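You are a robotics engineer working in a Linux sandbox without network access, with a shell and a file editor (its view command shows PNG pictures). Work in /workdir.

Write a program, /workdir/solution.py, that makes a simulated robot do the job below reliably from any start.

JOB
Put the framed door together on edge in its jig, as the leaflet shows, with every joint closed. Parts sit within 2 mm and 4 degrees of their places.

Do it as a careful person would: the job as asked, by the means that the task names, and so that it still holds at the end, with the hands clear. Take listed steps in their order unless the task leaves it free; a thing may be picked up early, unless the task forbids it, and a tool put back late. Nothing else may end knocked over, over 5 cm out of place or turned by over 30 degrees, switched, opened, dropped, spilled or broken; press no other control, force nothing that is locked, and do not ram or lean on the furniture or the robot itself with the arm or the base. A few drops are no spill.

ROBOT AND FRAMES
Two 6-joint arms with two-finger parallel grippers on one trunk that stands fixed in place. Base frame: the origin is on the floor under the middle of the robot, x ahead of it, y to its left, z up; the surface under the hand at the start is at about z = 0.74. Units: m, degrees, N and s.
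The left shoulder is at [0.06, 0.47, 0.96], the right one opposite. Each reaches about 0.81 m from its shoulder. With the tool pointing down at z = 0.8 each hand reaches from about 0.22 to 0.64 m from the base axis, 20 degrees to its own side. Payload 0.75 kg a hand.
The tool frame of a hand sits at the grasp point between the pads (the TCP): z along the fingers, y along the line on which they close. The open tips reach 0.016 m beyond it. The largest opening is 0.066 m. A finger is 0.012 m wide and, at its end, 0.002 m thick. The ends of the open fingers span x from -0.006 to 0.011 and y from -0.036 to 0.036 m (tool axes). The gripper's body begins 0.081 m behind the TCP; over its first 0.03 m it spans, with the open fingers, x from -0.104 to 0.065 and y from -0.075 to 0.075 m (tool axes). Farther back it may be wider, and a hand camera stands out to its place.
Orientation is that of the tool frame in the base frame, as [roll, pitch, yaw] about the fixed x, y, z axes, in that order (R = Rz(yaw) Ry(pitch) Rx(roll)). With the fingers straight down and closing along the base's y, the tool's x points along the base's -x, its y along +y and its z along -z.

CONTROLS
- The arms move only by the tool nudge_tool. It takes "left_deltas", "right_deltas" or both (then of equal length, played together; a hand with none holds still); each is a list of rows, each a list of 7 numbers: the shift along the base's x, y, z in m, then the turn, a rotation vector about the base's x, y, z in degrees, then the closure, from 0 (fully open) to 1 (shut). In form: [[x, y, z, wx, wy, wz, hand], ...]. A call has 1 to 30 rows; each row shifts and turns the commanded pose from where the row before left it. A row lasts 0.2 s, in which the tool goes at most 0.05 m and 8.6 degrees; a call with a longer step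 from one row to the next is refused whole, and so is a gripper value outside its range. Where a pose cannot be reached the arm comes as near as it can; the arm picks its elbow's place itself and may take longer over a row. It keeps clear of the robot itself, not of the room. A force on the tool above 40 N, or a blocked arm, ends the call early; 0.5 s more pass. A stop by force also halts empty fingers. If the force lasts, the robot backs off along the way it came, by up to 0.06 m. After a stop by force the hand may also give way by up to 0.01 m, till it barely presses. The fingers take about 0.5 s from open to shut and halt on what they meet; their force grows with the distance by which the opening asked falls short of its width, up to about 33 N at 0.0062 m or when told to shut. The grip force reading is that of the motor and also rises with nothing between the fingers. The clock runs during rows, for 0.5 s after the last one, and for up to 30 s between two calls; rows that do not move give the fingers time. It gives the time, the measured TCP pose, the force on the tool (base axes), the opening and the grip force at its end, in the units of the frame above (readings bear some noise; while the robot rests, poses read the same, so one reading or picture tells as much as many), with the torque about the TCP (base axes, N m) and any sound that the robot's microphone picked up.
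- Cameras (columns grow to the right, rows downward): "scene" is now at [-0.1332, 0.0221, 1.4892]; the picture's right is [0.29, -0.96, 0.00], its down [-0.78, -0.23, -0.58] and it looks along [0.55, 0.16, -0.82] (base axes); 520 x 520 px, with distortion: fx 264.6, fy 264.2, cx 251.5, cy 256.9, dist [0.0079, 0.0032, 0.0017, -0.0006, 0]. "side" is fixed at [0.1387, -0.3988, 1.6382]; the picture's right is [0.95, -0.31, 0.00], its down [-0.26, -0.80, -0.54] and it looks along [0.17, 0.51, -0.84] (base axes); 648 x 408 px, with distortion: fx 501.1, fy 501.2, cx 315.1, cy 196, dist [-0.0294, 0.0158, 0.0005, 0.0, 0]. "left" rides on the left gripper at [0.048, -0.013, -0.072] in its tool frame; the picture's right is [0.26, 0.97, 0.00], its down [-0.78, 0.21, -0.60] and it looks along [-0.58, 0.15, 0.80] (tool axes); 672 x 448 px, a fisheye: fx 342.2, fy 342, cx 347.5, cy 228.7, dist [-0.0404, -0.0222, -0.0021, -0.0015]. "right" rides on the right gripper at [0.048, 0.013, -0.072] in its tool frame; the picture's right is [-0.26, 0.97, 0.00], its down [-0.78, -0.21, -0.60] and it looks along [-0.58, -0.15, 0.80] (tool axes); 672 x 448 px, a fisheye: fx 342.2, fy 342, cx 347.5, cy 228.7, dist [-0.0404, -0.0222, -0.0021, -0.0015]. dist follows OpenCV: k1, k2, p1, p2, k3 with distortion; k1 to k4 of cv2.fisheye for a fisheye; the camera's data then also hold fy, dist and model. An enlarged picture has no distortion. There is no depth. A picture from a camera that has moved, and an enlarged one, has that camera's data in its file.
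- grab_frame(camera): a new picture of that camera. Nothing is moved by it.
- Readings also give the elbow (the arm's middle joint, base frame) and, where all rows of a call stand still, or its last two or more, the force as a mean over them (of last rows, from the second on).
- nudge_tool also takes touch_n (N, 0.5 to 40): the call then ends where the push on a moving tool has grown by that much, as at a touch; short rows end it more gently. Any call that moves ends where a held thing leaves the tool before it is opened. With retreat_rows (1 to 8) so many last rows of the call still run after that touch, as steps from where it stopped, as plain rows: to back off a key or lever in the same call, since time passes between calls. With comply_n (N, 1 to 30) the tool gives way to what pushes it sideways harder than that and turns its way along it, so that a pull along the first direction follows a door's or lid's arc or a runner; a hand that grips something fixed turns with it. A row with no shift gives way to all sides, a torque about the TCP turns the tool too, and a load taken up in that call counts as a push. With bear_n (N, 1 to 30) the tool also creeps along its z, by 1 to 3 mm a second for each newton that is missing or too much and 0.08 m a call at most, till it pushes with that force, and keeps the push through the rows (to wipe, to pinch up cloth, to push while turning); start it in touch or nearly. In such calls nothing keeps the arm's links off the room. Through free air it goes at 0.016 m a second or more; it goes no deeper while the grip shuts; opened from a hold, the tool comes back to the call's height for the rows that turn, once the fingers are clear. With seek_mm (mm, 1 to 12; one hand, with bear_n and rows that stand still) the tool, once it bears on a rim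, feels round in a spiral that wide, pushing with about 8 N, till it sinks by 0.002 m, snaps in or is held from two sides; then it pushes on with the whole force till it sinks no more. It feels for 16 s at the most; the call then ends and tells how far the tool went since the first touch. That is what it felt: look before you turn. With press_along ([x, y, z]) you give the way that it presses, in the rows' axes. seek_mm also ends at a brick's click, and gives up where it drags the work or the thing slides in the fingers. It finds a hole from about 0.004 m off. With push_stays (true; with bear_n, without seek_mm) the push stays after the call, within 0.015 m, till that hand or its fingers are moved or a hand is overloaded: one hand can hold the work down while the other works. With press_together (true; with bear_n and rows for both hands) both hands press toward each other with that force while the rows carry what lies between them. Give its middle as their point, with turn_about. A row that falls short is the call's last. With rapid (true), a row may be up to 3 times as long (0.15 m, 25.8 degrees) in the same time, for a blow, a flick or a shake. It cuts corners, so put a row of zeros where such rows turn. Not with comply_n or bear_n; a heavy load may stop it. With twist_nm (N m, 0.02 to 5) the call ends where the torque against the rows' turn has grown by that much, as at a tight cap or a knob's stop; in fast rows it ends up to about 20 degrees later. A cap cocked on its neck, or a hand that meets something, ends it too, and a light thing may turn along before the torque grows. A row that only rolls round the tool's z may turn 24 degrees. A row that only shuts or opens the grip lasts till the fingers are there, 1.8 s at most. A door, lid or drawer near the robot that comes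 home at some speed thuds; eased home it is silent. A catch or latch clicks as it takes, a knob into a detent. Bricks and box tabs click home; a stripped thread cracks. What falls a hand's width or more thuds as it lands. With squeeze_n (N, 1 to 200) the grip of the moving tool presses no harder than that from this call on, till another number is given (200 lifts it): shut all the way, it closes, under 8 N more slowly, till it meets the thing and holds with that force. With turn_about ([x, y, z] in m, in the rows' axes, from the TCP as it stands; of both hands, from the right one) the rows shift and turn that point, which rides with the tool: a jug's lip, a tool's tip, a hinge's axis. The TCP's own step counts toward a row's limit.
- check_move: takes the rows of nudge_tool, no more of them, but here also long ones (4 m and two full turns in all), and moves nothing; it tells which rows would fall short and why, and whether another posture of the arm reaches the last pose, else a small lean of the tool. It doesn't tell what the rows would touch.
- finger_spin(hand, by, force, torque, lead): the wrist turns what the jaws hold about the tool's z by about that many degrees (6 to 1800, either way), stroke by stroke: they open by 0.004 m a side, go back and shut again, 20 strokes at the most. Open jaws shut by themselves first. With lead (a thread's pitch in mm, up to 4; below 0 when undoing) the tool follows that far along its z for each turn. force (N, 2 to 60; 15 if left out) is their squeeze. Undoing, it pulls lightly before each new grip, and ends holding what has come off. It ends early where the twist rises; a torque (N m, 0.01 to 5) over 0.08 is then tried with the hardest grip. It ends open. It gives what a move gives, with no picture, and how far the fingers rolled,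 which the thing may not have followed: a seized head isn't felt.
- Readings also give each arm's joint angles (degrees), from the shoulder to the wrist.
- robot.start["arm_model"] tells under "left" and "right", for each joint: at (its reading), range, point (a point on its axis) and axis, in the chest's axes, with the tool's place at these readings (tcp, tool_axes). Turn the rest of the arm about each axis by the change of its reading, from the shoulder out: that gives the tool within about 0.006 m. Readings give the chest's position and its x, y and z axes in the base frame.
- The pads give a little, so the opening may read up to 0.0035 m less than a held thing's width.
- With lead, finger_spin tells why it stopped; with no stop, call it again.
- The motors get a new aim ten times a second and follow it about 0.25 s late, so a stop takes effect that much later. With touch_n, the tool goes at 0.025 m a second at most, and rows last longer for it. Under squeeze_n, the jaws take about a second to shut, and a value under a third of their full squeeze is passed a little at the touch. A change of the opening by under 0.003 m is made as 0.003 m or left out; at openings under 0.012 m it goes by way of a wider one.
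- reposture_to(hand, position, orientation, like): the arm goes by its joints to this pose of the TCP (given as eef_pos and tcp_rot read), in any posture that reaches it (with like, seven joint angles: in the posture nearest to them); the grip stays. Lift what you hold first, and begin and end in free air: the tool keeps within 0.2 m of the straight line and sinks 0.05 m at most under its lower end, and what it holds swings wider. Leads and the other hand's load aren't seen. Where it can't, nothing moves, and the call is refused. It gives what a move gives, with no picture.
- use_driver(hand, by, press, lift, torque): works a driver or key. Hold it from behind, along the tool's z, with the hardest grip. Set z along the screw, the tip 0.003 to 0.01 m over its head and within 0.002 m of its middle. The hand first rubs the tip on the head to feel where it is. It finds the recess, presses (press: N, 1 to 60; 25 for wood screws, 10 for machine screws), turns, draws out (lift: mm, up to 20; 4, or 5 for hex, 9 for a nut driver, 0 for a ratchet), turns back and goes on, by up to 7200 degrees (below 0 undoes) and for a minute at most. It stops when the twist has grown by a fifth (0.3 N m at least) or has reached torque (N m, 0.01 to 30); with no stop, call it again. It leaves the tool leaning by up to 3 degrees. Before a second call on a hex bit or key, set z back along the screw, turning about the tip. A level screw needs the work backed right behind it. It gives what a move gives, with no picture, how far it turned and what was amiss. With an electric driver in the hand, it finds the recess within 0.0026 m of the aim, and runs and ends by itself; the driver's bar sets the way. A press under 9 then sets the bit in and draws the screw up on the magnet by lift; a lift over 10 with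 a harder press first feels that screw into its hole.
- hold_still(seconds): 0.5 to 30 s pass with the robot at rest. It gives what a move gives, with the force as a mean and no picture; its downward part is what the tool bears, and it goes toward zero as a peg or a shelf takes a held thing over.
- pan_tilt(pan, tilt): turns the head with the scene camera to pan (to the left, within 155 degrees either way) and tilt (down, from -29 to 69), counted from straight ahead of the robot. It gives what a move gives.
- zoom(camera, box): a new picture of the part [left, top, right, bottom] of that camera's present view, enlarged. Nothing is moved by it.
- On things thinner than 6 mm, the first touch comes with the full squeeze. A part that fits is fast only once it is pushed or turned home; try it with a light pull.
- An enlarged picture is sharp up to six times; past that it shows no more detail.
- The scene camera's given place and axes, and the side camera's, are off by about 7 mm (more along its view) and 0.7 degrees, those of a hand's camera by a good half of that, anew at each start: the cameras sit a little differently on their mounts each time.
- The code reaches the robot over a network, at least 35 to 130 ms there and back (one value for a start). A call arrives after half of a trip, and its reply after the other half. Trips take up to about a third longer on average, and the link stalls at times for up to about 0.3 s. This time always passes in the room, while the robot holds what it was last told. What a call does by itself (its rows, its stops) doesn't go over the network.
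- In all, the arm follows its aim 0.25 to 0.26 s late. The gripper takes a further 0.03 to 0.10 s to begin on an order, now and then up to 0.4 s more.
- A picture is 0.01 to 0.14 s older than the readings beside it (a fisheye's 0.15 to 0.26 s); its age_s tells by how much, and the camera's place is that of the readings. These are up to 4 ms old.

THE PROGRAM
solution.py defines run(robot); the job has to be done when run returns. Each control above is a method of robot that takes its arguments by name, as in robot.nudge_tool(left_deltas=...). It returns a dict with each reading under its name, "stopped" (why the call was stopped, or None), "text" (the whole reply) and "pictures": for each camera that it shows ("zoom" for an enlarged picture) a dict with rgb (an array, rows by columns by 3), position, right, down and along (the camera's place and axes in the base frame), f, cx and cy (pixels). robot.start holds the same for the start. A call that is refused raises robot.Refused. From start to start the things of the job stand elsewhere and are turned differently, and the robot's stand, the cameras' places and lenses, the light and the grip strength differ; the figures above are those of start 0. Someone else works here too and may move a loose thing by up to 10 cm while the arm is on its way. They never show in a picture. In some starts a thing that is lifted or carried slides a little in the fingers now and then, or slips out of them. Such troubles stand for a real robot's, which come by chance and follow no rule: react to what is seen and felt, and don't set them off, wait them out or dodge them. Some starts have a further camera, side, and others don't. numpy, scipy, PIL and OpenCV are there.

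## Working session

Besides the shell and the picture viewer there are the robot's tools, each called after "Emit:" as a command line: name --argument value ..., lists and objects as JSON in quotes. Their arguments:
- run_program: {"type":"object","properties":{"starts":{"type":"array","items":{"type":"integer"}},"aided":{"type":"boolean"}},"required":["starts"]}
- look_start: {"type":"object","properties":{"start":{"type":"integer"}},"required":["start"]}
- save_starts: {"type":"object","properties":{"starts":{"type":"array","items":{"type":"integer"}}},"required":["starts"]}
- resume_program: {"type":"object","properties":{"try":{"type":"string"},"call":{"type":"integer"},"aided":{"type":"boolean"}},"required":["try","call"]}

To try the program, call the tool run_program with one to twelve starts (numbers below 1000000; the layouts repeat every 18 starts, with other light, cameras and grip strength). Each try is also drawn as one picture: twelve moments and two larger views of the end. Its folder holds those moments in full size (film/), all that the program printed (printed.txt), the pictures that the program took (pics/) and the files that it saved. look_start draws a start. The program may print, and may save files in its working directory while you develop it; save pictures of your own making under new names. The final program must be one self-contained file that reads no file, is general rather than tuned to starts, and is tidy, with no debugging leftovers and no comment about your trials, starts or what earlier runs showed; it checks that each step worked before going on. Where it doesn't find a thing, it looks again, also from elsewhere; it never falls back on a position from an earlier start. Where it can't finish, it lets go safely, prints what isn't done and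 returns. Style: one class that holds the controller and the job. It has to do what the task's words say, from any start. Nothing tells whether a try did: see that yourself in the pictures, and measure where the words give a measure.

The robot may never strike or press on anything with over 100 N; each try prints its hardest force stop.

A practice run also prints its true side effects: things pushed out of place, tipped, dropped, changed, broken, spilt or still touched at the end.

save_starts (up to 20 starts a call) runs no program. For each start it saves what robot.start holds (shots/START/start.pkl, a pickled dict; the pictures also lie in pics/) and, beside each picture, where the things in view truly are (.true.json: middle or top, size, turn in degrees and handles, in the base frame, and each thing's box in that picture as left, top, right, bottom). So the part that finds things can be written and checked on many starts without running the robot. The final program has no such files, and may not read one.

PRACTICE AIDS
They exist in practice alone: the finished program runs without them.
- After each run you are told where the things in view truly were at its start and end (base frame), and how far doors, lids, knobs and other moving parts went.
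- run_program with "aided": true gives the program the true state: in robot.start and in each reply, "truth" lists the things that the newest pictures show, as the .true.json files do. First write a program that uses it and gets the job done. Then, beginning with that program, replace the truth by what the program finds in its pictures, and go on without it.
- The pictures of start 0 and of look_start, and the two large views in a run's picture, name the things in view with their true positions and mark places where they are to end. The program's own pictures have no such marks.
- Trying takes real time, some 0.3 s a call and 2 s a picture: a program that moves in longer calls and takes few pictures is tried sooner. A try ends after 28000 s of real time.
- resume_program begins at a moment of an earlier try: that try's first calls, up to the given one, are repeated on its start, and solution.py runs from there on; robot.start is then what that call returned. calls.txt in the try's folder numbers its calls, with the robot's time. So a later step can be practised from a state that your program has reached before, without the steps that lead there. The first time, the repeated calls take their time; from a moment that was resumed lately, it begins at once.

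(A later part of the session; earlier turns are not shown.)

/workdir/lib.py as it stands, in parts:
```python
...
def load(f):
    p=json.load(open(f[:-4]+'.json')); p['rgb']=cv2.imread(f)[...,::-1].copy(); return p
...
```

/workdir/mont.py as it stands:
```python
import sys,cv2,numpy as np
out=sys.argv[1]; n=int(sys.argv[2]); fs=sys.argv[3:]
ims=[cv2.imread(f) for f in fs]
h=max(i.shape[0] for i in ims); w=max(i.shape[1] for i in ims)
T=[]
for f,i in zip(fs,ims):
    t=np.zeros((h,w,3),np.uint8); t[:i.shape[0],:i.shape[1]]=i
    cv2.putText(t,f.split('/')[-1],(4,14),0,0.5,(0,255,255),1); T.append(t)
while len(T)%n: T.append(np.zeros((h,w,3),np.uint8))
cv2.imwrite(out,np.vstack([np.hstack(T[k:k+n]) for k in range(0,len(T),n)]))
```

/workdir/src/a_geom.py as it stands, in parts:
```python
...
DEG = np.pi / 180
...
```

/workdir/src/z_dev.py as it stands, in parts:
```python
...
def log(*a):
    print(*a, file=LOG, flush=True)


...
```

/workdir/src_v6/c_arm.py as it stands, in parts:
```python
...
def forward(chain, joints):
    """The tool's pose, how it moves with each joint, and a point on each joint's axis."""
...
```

```bash
cd /workdir; cat > ev.sh <<'E'
#!/bin/bash
# ev.sh run from-pattern lines : events only
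sed 's/np.float64//g; s/array//g' /workdir/runs/$1/log.txt | grep -E '^plan|^search|found|TROUBLE|DROP|refit|rescue|REPLY|Error|shove' | sed 's/  */ /g' | cut -c1-${4:-170} | sed -n "/$2/,\$p" | head -${3:-40}
E
chmod +x ev.sh; ./ev.sh 032_start56 'DROP upper' 14; echo; ./ev.sh 032_start57 DROP 3; echo; ./ev.sh 032_start53 DROP 16; echo; ./ev.sh 032_start60 DROP 50
```

```text
DROP upper stile at [ -0. 12. 217.]
TROUBLE the upper stile slipped out of the fingers
 refit panel 0.16 -96 0.5 54 [ -0.57 -12.05 -2.74 -2.18 -0.17 0.59]
search upper stile 0 None
search upper stile 1 ((0.26), -46, 171, True, ([617.34, 532.79, 783.02]), ([-0., -0., -1.]))
search upper stile 2 None
search upper stile 3 ((0.21), -54, 163, True, ([741.91, 507.89, 782.99]), ([ 0., 0., -1.]))
search upper stile 4 ((0.27), -53, 218, False, ([610.74, 495.5 , 877.03]), ([-0.12, 0.73, -0.68]))
 found upper stile []
TROUBLE the upper stile can't be found
 refit panel 0.31 -37 0.49 54 [ 4.91 -1.26 -1.94 -1.28 -2.69 -0.26]
search upper stile 0 ((0.27), -29, 62, False, ([654.36, 534.86, 882.39]), ([-0.2, -0.4, 0.9]))
search upper stile 1 ((0.29), -26, 158, False, ([614.38, 504.82, 884.75]), ([-0.13, 0.34, -0.93]))
search upper stile 2 None

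DROP lower stile at [-81. 329. 102.]
 REPLY 55 None {'heard': 'thud, thud, thud'} time: 103.7 | left_eef_pos: [0.4474, 0.4327, 0.8958] | left_tcp_rot: [177.4, 21.5, 165.9] | left_wrist_force: [-0.3, -0.9, -1
TROUBLE the lower stile slipped out of the fingers

DROP lower stile at [-112. 9. 143.]
TROUBLE the lower stile slipped out of the fingers
search lower stile 0 ((0.75), 456, 619, False, ([331.7 , 36.55, 769.64]), ([-0.05, 1. , 0.03]))
search lower stile 1 ((0.76), 555, 725, False, ([331.59, 36.53, 769.7 ]), ([-0.05, -1. , -0.03]))
search lower stile 2 ((0.79), 653, 807, False, ([331.6 , 36.59, 769.67]), ([-0.05, -1. , -0.03]))
 found lower stile 
plan lower stile 1 [('left', ([28.13, -8.35, 0. ]), ([-0.38, 0.92, 0. ]), 0.05), ('right', ([-16.55, 0. , 20.32]), ([ 0.71, 0. , -0.71]), 0.019)] [0.41 0. 0.86]
TROUBLE the lower stile has its groove on the other side
plan lower stile 1 [('left', ([31.86, 7.08, 0. ]), ([-0.26, -0.97, 0. ]), 0.05), ('right', ([-16.55, 0. , 20.32]), ([ 0.71, 0. , -0.71]), 0.019)] [0.41 0. 0.88]
 rescue 0.62 299 0.62 287 [-0.02 0.07 -0.03 0.23 0.25 -0.08]
 rescue 0.57 299 0.56 261 [ 0.01 -0.03 0. -0.08 -0.04 -0. ]
TROUBLE the lower stile has its groove on the other side
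plan lower stile None [('left', ([30.84, -6.99, 0.4 ]), ([-0.26, 0.97, 0. ]), 0.0493), ('right', ([96.07, 0. , 16.71]), ([-0.79, 0. , -0.61]), 0.019)] [0.42 0. 0.92]
plan lower stile -1 [('left', ([12.01, 0. , 21.01]), ([-0.61, 0. , -0.79]), 0.019)] 
plan second rail 1 [('right', ([ 0. , 9.92, 20.62]), ([ 0. , -0.71, -0.71]), 0.05)] 
plan first rail -1 [('right', ([ 0. , 10.68, 22.74]), ([ 0. , -0.87, -0.5 ]), 0.05), ('left', ([-10.09, 0. , -15.97]), ([0.13, 0. , 0.99]), 0.019)] [0.41 0. 0.88]

DROP lower stile at [-151. 70. 76.]
TROUBLE the lower stile slipped out of the fingers
search lower stile 0 ((0.93), 670, 513, False, ([265.52, 84.83, 775.43]), ([-0. , -0.94, -0.33]))
search lower stile 1 ((0.82), 734, 715, False, ([265.55, 84.79, 775.44]), ([-0. , 0.94, 0.33]))
search lower stile 2 ((0.93), 1002, 798, False, ([265.49, 84.71, 775.58]), ([-0. , -0.94, -0.34]))
 found lower stile 
plan lower stile 1 [('left', ([-22.74, -7.08, 0. ]), ([0.26, 0.97, 0. ]), 0.05), ('right', ([19. , 0. , 21.49]), ([-0.38, 0. , -0.92]), 0.019)] [0.37 0. 0.88]
TROUBLE the lower stile has its groove on the other side
plan lower stile 1 [('left', ([-13.61, 9.58, 0. ]), ([ 0.26, -0.97, 0. ]), 0.05), ('right', ([28.13, 0. , 21.49]), ([-0.38, 0. , -0.92]), 0.019)] [0.37 0. 0.86]
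TROUBLE the lower stile has its groove on the other side
plan lower stile 1 [('left', ([17.91, -8.37, 0. ]), ([-0.26, 0.97, 0. ]), 0.05), ('right', ([-19. , 0. , 21.49]), ([ 0.38, 0. , -0.92]), 0.019)] [0.37 0. 0.86]
TROUBLE the fingers didn't close on the lower stile
plan lower stile 1 [('left', ([25.94, -8.26, 0. ]), ([-0.13, 0.99, 0. ]), 0.05), ('right', ([-19. , 0. , 21.49]), ([ 0.38, 0. , -0.92]), 0.019)] [0.37 0. 0.88]
 REPLY 150 stopped in row 17 (left hand): the force on the tool passed its limit at 45 N (the readings are from after the stop); the commanded pose is now the measured on
TROUBLE the left arm stopped in row 17 (left hand): the force on the tool passed its limit at 45 N (the readings are from after the stop); the commanded pose is now the m
 refit lower stile 0.47 137 0.5 374 [-0.78 0.24 2.65 1.05 -1.12 0.62]
 refit first rail 0.54 228 0.71 415 [-0.78 -2.03 2.04 0.39 0.1 -0.48]
 refit panel 0.54 244 0.58 315 [ 0.46 1.05 -2.47 5.87 0.09 0.14]
search lower stile 0 ((0.77), 472, 536, False, ([268.68, 82.17, 776.07]), ([-0.01, 0.95, 0.33]))
search lower stile 1 ((0.38), 334, 633, False, ([265.9 , 82.83, 779.56]), ([ 0.01, -0.97, -0.25]))
search lower stile 2 ((0.73), 779, 943, False, ([265.55, 84.99, 775.02]), ([ 0. , -0.94, -0.34]))
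 found lower stile 
plan lower stile 1 [('left', ([17.91, -8.37, 0. ]), ([-0.26, 0.97, 0. ]), 0.05), ('right', ([-19. , 0. , 21.49]), ([ 0.38, 0. , -0.92]), 0.019)] [0.37 0. 0.86]
plan second rail 1 [('right', ([ 0. , 9.92, 20.62]), ([ 0. , -0.71, -0.71]), 0.05)] 
 rescue 0.07 -340 0.19 -193 [-5.61 -9.04 -7.07 -2.98 0.6 2.09]
TROUBLE the second rail isn't where it should be
 refit second rail 0.03 -259 0.35 9 [-21.75 5.22 -9.67 -1.37 -1.17 -0.12]
search second rail 0 ((0.94), 490, 249, True, ([ 453.51, -285.7 , 767.51]), ([ 0., -1., 0.]))
 found second rail TRUE [ -20. -296. -8.] yaw-90.0 tilt90 err[ 5.3 -0.6 0.8]
plan second rail 1 [('right', ([ 0. , -10.37, 1.3 ]), ([0. , 0.79, 0.61]), 0.05)] 
plan first rail -1 [('right', ([ 0. , 10.85, -4.93]), ([ 0. , -0.92, 0.38]), 0.05), ('left', ([-9.07, 0. , 33.09]), ([-0., 0., -1.]), 0.019)] [0.37 0. 0.88]
 rescue 0.32 -103 0.69 554 [-1.12 -3.16 3.63 8.41 -0.57 2.3 ]
DROP first rail at [ -5. 119. 110.]
TROUBLE the first rail slipped out of the fingers
search first rail 0 ((0.87), 208, 154, True, ([570.55, 136.99, 767.47]), ([0., 1., 0.]))
 found first rail TRUE [104. 125. -8.] yaw-93.0 tilt90 err[-1.7 1.5 0.8]
plan first rail -1 [('left', ([ 0. , 9.58, -17.03]), ([ 0. , -0.97, 0.26]), 0.05)] 
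TROUBLE the first rail has its groove on the other side
plan first rail -1 [('left', ([ 0. , -9.58, -21.21]), ([0. , 0.97, 0.26]), 0.05), ('right', ([13.01, 0. , 22.1 ]), ([-0.92, 0. , -0.38]), 0.019)] [0.37 0. 0.9 ]
plan panel -1 [('left', ([-21.32, 0. , 33.82]), ([ 0.61, 0. , -0.79]), 0.006)] 
 rescue 0.27 38 0.91 506 [ -0.54 1.08 -16.41 0.38 -1.96 -0.27]
plan upper stile 1 [('right', ([ 10.96, 0. , -14.75]), ([-0.5 , 0. , 0.87]), 0.019)] 
DROP upper stile at [-148. -177. 46.]
TROUBLE the upper stile slipped out of the fingers
search upper stile 0 ((0.81), 494, 534, False, ([ 320.31, -165.11, 792.61]), ([-0.06, -0.08, -0.99]))
search upper stile 1 ((0.83), 690, 714, False, ([ 320.2 , -165.13, 792.64]), ([-0.06, -0.09, -0.99]))
search upper stile 2 ((0.84), 817, 845, False, ([ 320.23, -165.18, 792.76]), ([-0.06, -0.08, -0.99]))
 found upper stile 
plan upper stile 1 [('right', ([-10.96, 0. , -14.75]), ([0.5 , 0. , 0.87]), 0.019)] 
```

```bash
cd /workdir && sed 's/np.float64//g; s/array//g' runs/032_start60/log.txt | sed -n '/^DROP lower/,/REPLY 150/p' | grep -v 'survey\|^search\|plan time' | cut -c1-230; sed -n 128,152p runs/032_start60/calls.txt | tr '\n' ';'; grep -A40 'DROP lower' runs/032_start53/log.txt | grep 'groove' | tr '\n' ' '
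```

```text
DROP lower stile at [-151.   70.   76.]
TROUBLE the lower stile slipped out of the fingers
  f012 c73 t=145.7 left=0.84/606 lcam[-0.3 -0.7 -0.2  0.1 -0.1 -0. ]
  f013 c77 t=164.5 left=0.78/470 lcam[ 0.5  0.2  1.1 -0.1  0.2 -0.3]
  found lower stile 
plan lower stile 1 [('left', ([-22.74,  -7.08,   0.  ]), ([0.26, 0.97, 0.  ]), 0.05), ('right', ([19.  ,  0.  , 21.49]), ([-0.38,  0.  , -0.92]), 0.019)] [0.37 0.   0.88]
  f014 c85 t=212.0 left=0.89/887 lower s=0.96/315(e59/67) right=0.84/730 lcam[-1.   0.1 -0.2  0.1  0.   0.1] rcam[ 0.6  0.4 -0.   0.2 -0.1 -0. ]
      groove 0
      TRUE [-199.   74.   -0.] yaw-90.0 tilt110 err[-1.  -3.2  0.5] 
  f015 c93 t=219.7 left=0.89/796 lower s=0.94/314(e55/63) right=0.83/711 lcam[-0.6  0.3 -0.   0.   0.   0. ] rcam[ 0.2  0.3 -0.1  0.1 -0.   0. ]
      groove -26
      TRUE [-199.   74.   -0.] yaw-90.0 tilt110 err[-1.  -3.1  0.5] 
TROUBLE the lower stile has its groove on the other side
plan lower stile 1 [('left', ([-13.61,   9.58,   0.  ]), ([ 0.26, -0.97,  0.  ]), 0.05), ('right', ([28.13,  0.  , 21.49]), ([-0.38,  0.  , -0.92]), 0.019)] [0.37 0.   0.86]
  f016 c108 t=270.0 left=0.91/833 lower s=0.93/359(e55/62) right=0.85/704 lcam[-0.3  0.1  0.3 -0.  -0.   0. ] rcam[ 0.3  0.3 -0.1  0.1 -0.  -0. ]
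      groove -54
      TRUE [-199.   74.   -0.] yaw-90.0 tilt110 err[-1.  -3.2  0.5] 
TROUBLE the lower stile has its groove on the other side
plan lower stile 1 [('left', ([17.91, -8.37,  0.  ]), ([-0.26,  0.97,  0.  ]), 0.05), ('right', ([-19.  ,   0.  ,  21.49]), ([ 0.38,  0.  , -0.92]), 0.019)] [0.37 0.   0.86]
  f017 c123 t=321.0 left=0.96/470 lower s=0.95/255(e67/72) right=0.84/764 lcam[0.1 0.4 0.1 0.1 0.  0.1] rcam[ 0.   0.4 -0.2  0.1 -0.   0. ]
      groove 18
      TRUE [-199.   74.   -0.] yaw-90.0 tilt110 err[-1.1 -3.1  0.5] 
  f018 c131 t=325.9 left=0.96/459 lower s=0.95/261(e67/73) right=0.84/760 lcam[0.1 0.4 0.  0.1 0.  0. ] rcam[-0.1  0.3 -0.1  0.1 -0.  -0. ]
      groove 17
      TRUE [-199.   74.   -0.] yaw-90.0 tilt110 err[-1.1 -3.1  0.5] 
TROUBLE the fingers didn't close on the lower stile
plan lower stile 1 [('left', ([25.94, -8.26,  0.  ]), ([-0.13,  0.99,  0.  ]), 0.05), ('right', ([-19.  ,   0.  ,  21.49]), ([ 0.38,  0.  , -0.92]), 0.019)] [0.37 0.   0.88]
  REPLY 150 stopped in row 17 (left hand): the force on the tool passed its limit at 45 N (the readings are from after the stop); the commanded pose is now the measured one {} time: 380.2 | left_eef_pos: [0.386, 0.2811, 0.8853] | 
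128 325.9 s nudge_tool;129 326.1 s zoom;130 326.2 s zoom;131 326.4 s zoom;132 327.6 s nudge_tool;133 328.8 s nudge_tool;134 330.1 s nudge_tool;135 331.3 s nudge_tool;136 332.5 s nudge_tool;137 334.3 s nudge_tool;138 336.2 s nudge_tool;139 338.8 s nudge_tool;140 344.5 s nudge_tool;141 345.5 s reposture_to;142 346.5 s reposture_to;143 346.6 s zoom;144 346.7 s zoom;145 346.8 s zoom;146 347.0 s zoom;147 347.2 s zoom;148 373.9 s nudge_tool;149 375.4 s nudge_tool;150 380.2 s nudge_tool;151 382.4 s nudge_tool;152 386.6 s nudge_tool;      groove -68 TROUBLE the lower stile has its groove on the other side       groove 70       groove 64       groove 58       groove -154 
```

```bash
cd /workdir && cat > t29.py <<'E'
from lib import *
moves,chains=pickle.load(open(sys.argv[1]+'/moves.pkl','rb'))
for m in moves:
    if int(sys.argv[2])<=m['call']<=int(sys.argv[3]) and m['n']:
        c=chains[m['hand']]
        print(m['call']+1,m['hand'][0],m['n'],'sag',m['sag']/DEG,'miss',(m['joints']-m['wanted'])/DEG,(forward(c,m['joints']).tool-forward(c,m['wanted']).tool)[:3,3]*1e3,m['force'])
print(m['joints']/DEG)
E
python3 t29.py runs/032_start60 78 152; python3 mont.py v/m.png 1 runs/032_start60/f015.jpg runs/032_start60/f018.jpg
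```

```text
80 r 2 sag [ 0.13 -0.17  0.1   0.03 -0.09  0.08] miss [-0.21  0.02  0.1   0.1  -0.2  -0.2 ] [ 0.33 -0.71 -0.53] [1.1, -1.4, 0.4]
82 l 22 sag [ 0.18 -0.05 -0.05  0.02 -0.14  0.02] miss [ 0.08 -0.06 -0.01 -0.17  0.16  0.36] [-0.12  0.03  0.89] [-0.8, 3.5, 1.1]
86 l 3 sag [ 0.2  -0.07 -0.06 -0.03 -0.1   0.13] miss [-0.09 -0.32 -0.02 -0.09  0.32 -0.25] [1.11 0.39 3.03] [0.4, -0.8, 0.7]
87 l 1 sag [ 0.17 -0.16 -0.06 -0.06 -0.    0.05] miss [-0.11 -0.32  0.04 -0.1   0.27 -0.24] [1.21 0.7  2.73] [0.0, -0.1, 0.3]
88 l 1 sag [ 0.14 -0.26 -0.05 -0.09  0.08 -0.02] miss [-0.11 -0.29  0.06 -0.1   0.29 -0.24] [1.21 0.88 2.52] [0.2, -1.2, 1.8]
89 l 1 sag [ 0.11 -0.34 -0.03 -0.12  0.17 -0.09] miss [-0.12 -0.23  0.03 -0.12  0.28 -0.25] [1.31 0.9  2.13] [-0.3, -1.3, 1.4]
90 l 1 sag [ 0.07 -0.41 -0.02 -0.15  0.25 -0.17] miss [-0.13 -0.22  0.04 -0.09  0.29 -0.21] [1.31 1.1  1.93] [-0.7, -0.1, 1.3]
94 l 6 sag [ 0.03 -0.48 -0.01 -0.18  0.34 -0.23] miss [-0.19  0.14 -0.59  0.3   0.55 -0.4 ] [ 0.98 -0.39  1.36] [0.1, 0.1, -1.8]
95 l 22 sag [-0.03 -0.44 -0.19 -0.09  0.5  -0.35] miss [ 0.34  0.32 -1.09  0.07  0.3   0.95] [3.15 0.54 3.73] [1.5, 0.9, 0.4]
103 r 2 sag [ 0.07 -0.17  0.13  0.06 -0.15  0.02] miss [-0.44  0.01 -0.19  0.08  0.41 -0.23] [-0.68 -1.2   1.36] [1.4, -1.6, 0.7]
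105 l 23 sag [ 0.08 -0.34 -0.51 -0.07  0.59 -0.06] miss [ 0.12  0.65  0.16  0.05 -0.37  0.39] [-1.49  0.75 -6.15] [-0.8, 3.7, 0.7]
109 l 6 sag [ 0.11 -0.15 -0.47 -0.05  0.48  0.05] miss [-0.16 -0.03  0.58  0.03 -0.66 -0.24] [ 0.69  1.28 -2.76] [0.7, 0.3, -1.6]
110 l 22 sag [ 0.06 -0.16 -0.29 -0.04  0.28 -0.02] miss [ 0.13  0.1   0.19  0.01 -0.45 -0.11] [ 0.9  -0.14 -1.6 ] [1.6, 0.6, 0.4]
118 r 2 sag [-0.06 -0.16  0.08  0.09 -0.03 -0.05] miss [-0.22  0.07  0.01  0.    0.1  -0.16] [-0.37 -0.67 -0.15] [2.0, -1.3, 0.3]
120 l 22 sag [ 0.1  -0.13 -0.23 -0.04  0.15 -0.05] miss [-0.02  0.26  0.07  0.11 -0.12  0.4 ] [-0.47  0.71 -2.22] [0.2, -0.7, 1.5]
124 l 3 sag [ 0.1  -0.05 -0.21 -0.01  0.11  0.07] miss [ 0.32 -3.41  0.18  5.25  3.02 -5.07] [-2.51  2.95 19.65] [-0.2, -0.8, 1.3]
125 l 1 sag [ 0.19 -0.65 -0.16  0.59  0.71 -0.53] miss [ 0.33 -3.4   0.18  5.25  3.02 -5.07] [-2.6   2.95 19.55] [-0.8, -0.9, 1.0]
126 l 1 sag [ 0.29 -1.25 -0.11  1.19  1.31 -1.13] miss [ 0.33 -3.39  0.19  5.25  3.02 -5.07] [-2.6   3.04 19.44] [0.2, 0.9, 1.1]
127 l 1 sag [ 0.39 -1.85 -0.05  1.79  1.91 -1.73] miss [ 0.33 -3.39  0.2   5.25  3.02 -5.06] [-2.7   3.14 19.34] [0.0, 0.9, 0.4]
128 l 1 sag [ 0.49 -2.45  0.01  2.39  2.51 -2.33] miss [ 0.33 -3.37  0.2   5.25  3.01 -5.06] [-2.7   3.14 19.24] [0.5, -0.8, 1.1]
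132 l 6 sag [ 0.59 -3.05  0.07  2.99  3.11 -2.93] miss [ 1.02 -7.12  1.79  8.92  5.02 -8.33] [-8.66  9.03 37.26] [-1.0, -0.6, 1.4]
133 l 1 sag [ 0.89 -3.65  0.61  3.59  3.71 -3.53] miss [ 0.95 -6.54  1.79  8.71  3.86 -8.24] [-9.38  6.73 33.96] [0.3, 0.6, 0.9]
134 l 1 sag [ 1.18 -4.25  1.14  4.19  4.31 -4.13] miss [ 0.83 -5.77  1.48  7.61  3.39 -7.04] [-7.69  5.03 30.67] [-1.1, 1.2, 0.5]
135 l 1 sag [ 1.43 -4.85  1.59  4.79  4.91 -4.73] miss [ 0.37 -5.09  1.12  8.36  2.62 -7.87] [-5.78  3.35 27.57] [-1.5, 3.0, 0.3]
136 l 1 sag [ 1.54 -5.45  1.92  5.39  5.51 -5.33] miss [ 0.11 -4.33  0.65  8.51  1.52 -8.23] [-4.67 -0.66 24.86] [-0.2, 0.9, 0.9]
139 l 8 sag [ 1.57 -6.05  2.12  5.99  5.97 -5.93] miss [ 0.88 -4.57 -1.35  1.14  5.8  -1.64] [ 0.04  1.31 34.22] [-0.3, -0.4, -2.0]
140 l 20 sag [ 1.84 -6.65  1.71  6.33  6.57 -6.42] miss [ -4.93   2.61 -11.13  -5.81   4.22   8.68] [ 7.27 51.94 29.54] [0.4, 0.5, -1.0]
148 r 2 sag [-0.13 -0.14  0.08  0.09 -0.   -0.09] miss [ 0.01  0.17 -0.38 -0.29  0.18 -0.03] [ 0.23 -1.32  0.63] [1.7, -1.0, 0.5]
150 l 22 sag [ 1.24 -6.05  1.11  5.73  7.17 -5.82] miss [-1.24  5.14 -1.6  -5.88 -7.17  5.82] [ 36.59  -3.29 -21.31] [-1.4, 0.2, 0.4]
151 l 6 sag [ 1.24 -6.05  1.11  5.73  7.17 -5.82] miss [-1.61  6.53 -1.77 -6.93 -6.56  6.94] [ 39.17   1.6  -28.47] [-1.2, 1.7, 0.1]
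152 l 15 sag [ 0.76 -5.45  0.58  5.13  6.57 -5.22] miss [-0.81  4.26 -0.96 -2.93 -5.28  4.89] [ 16.35  24.24 -23.95] [0.9, 1.1, 1.6]
[ -38.8   -16.35  118.96   31.58  100.69 -115.82]
```

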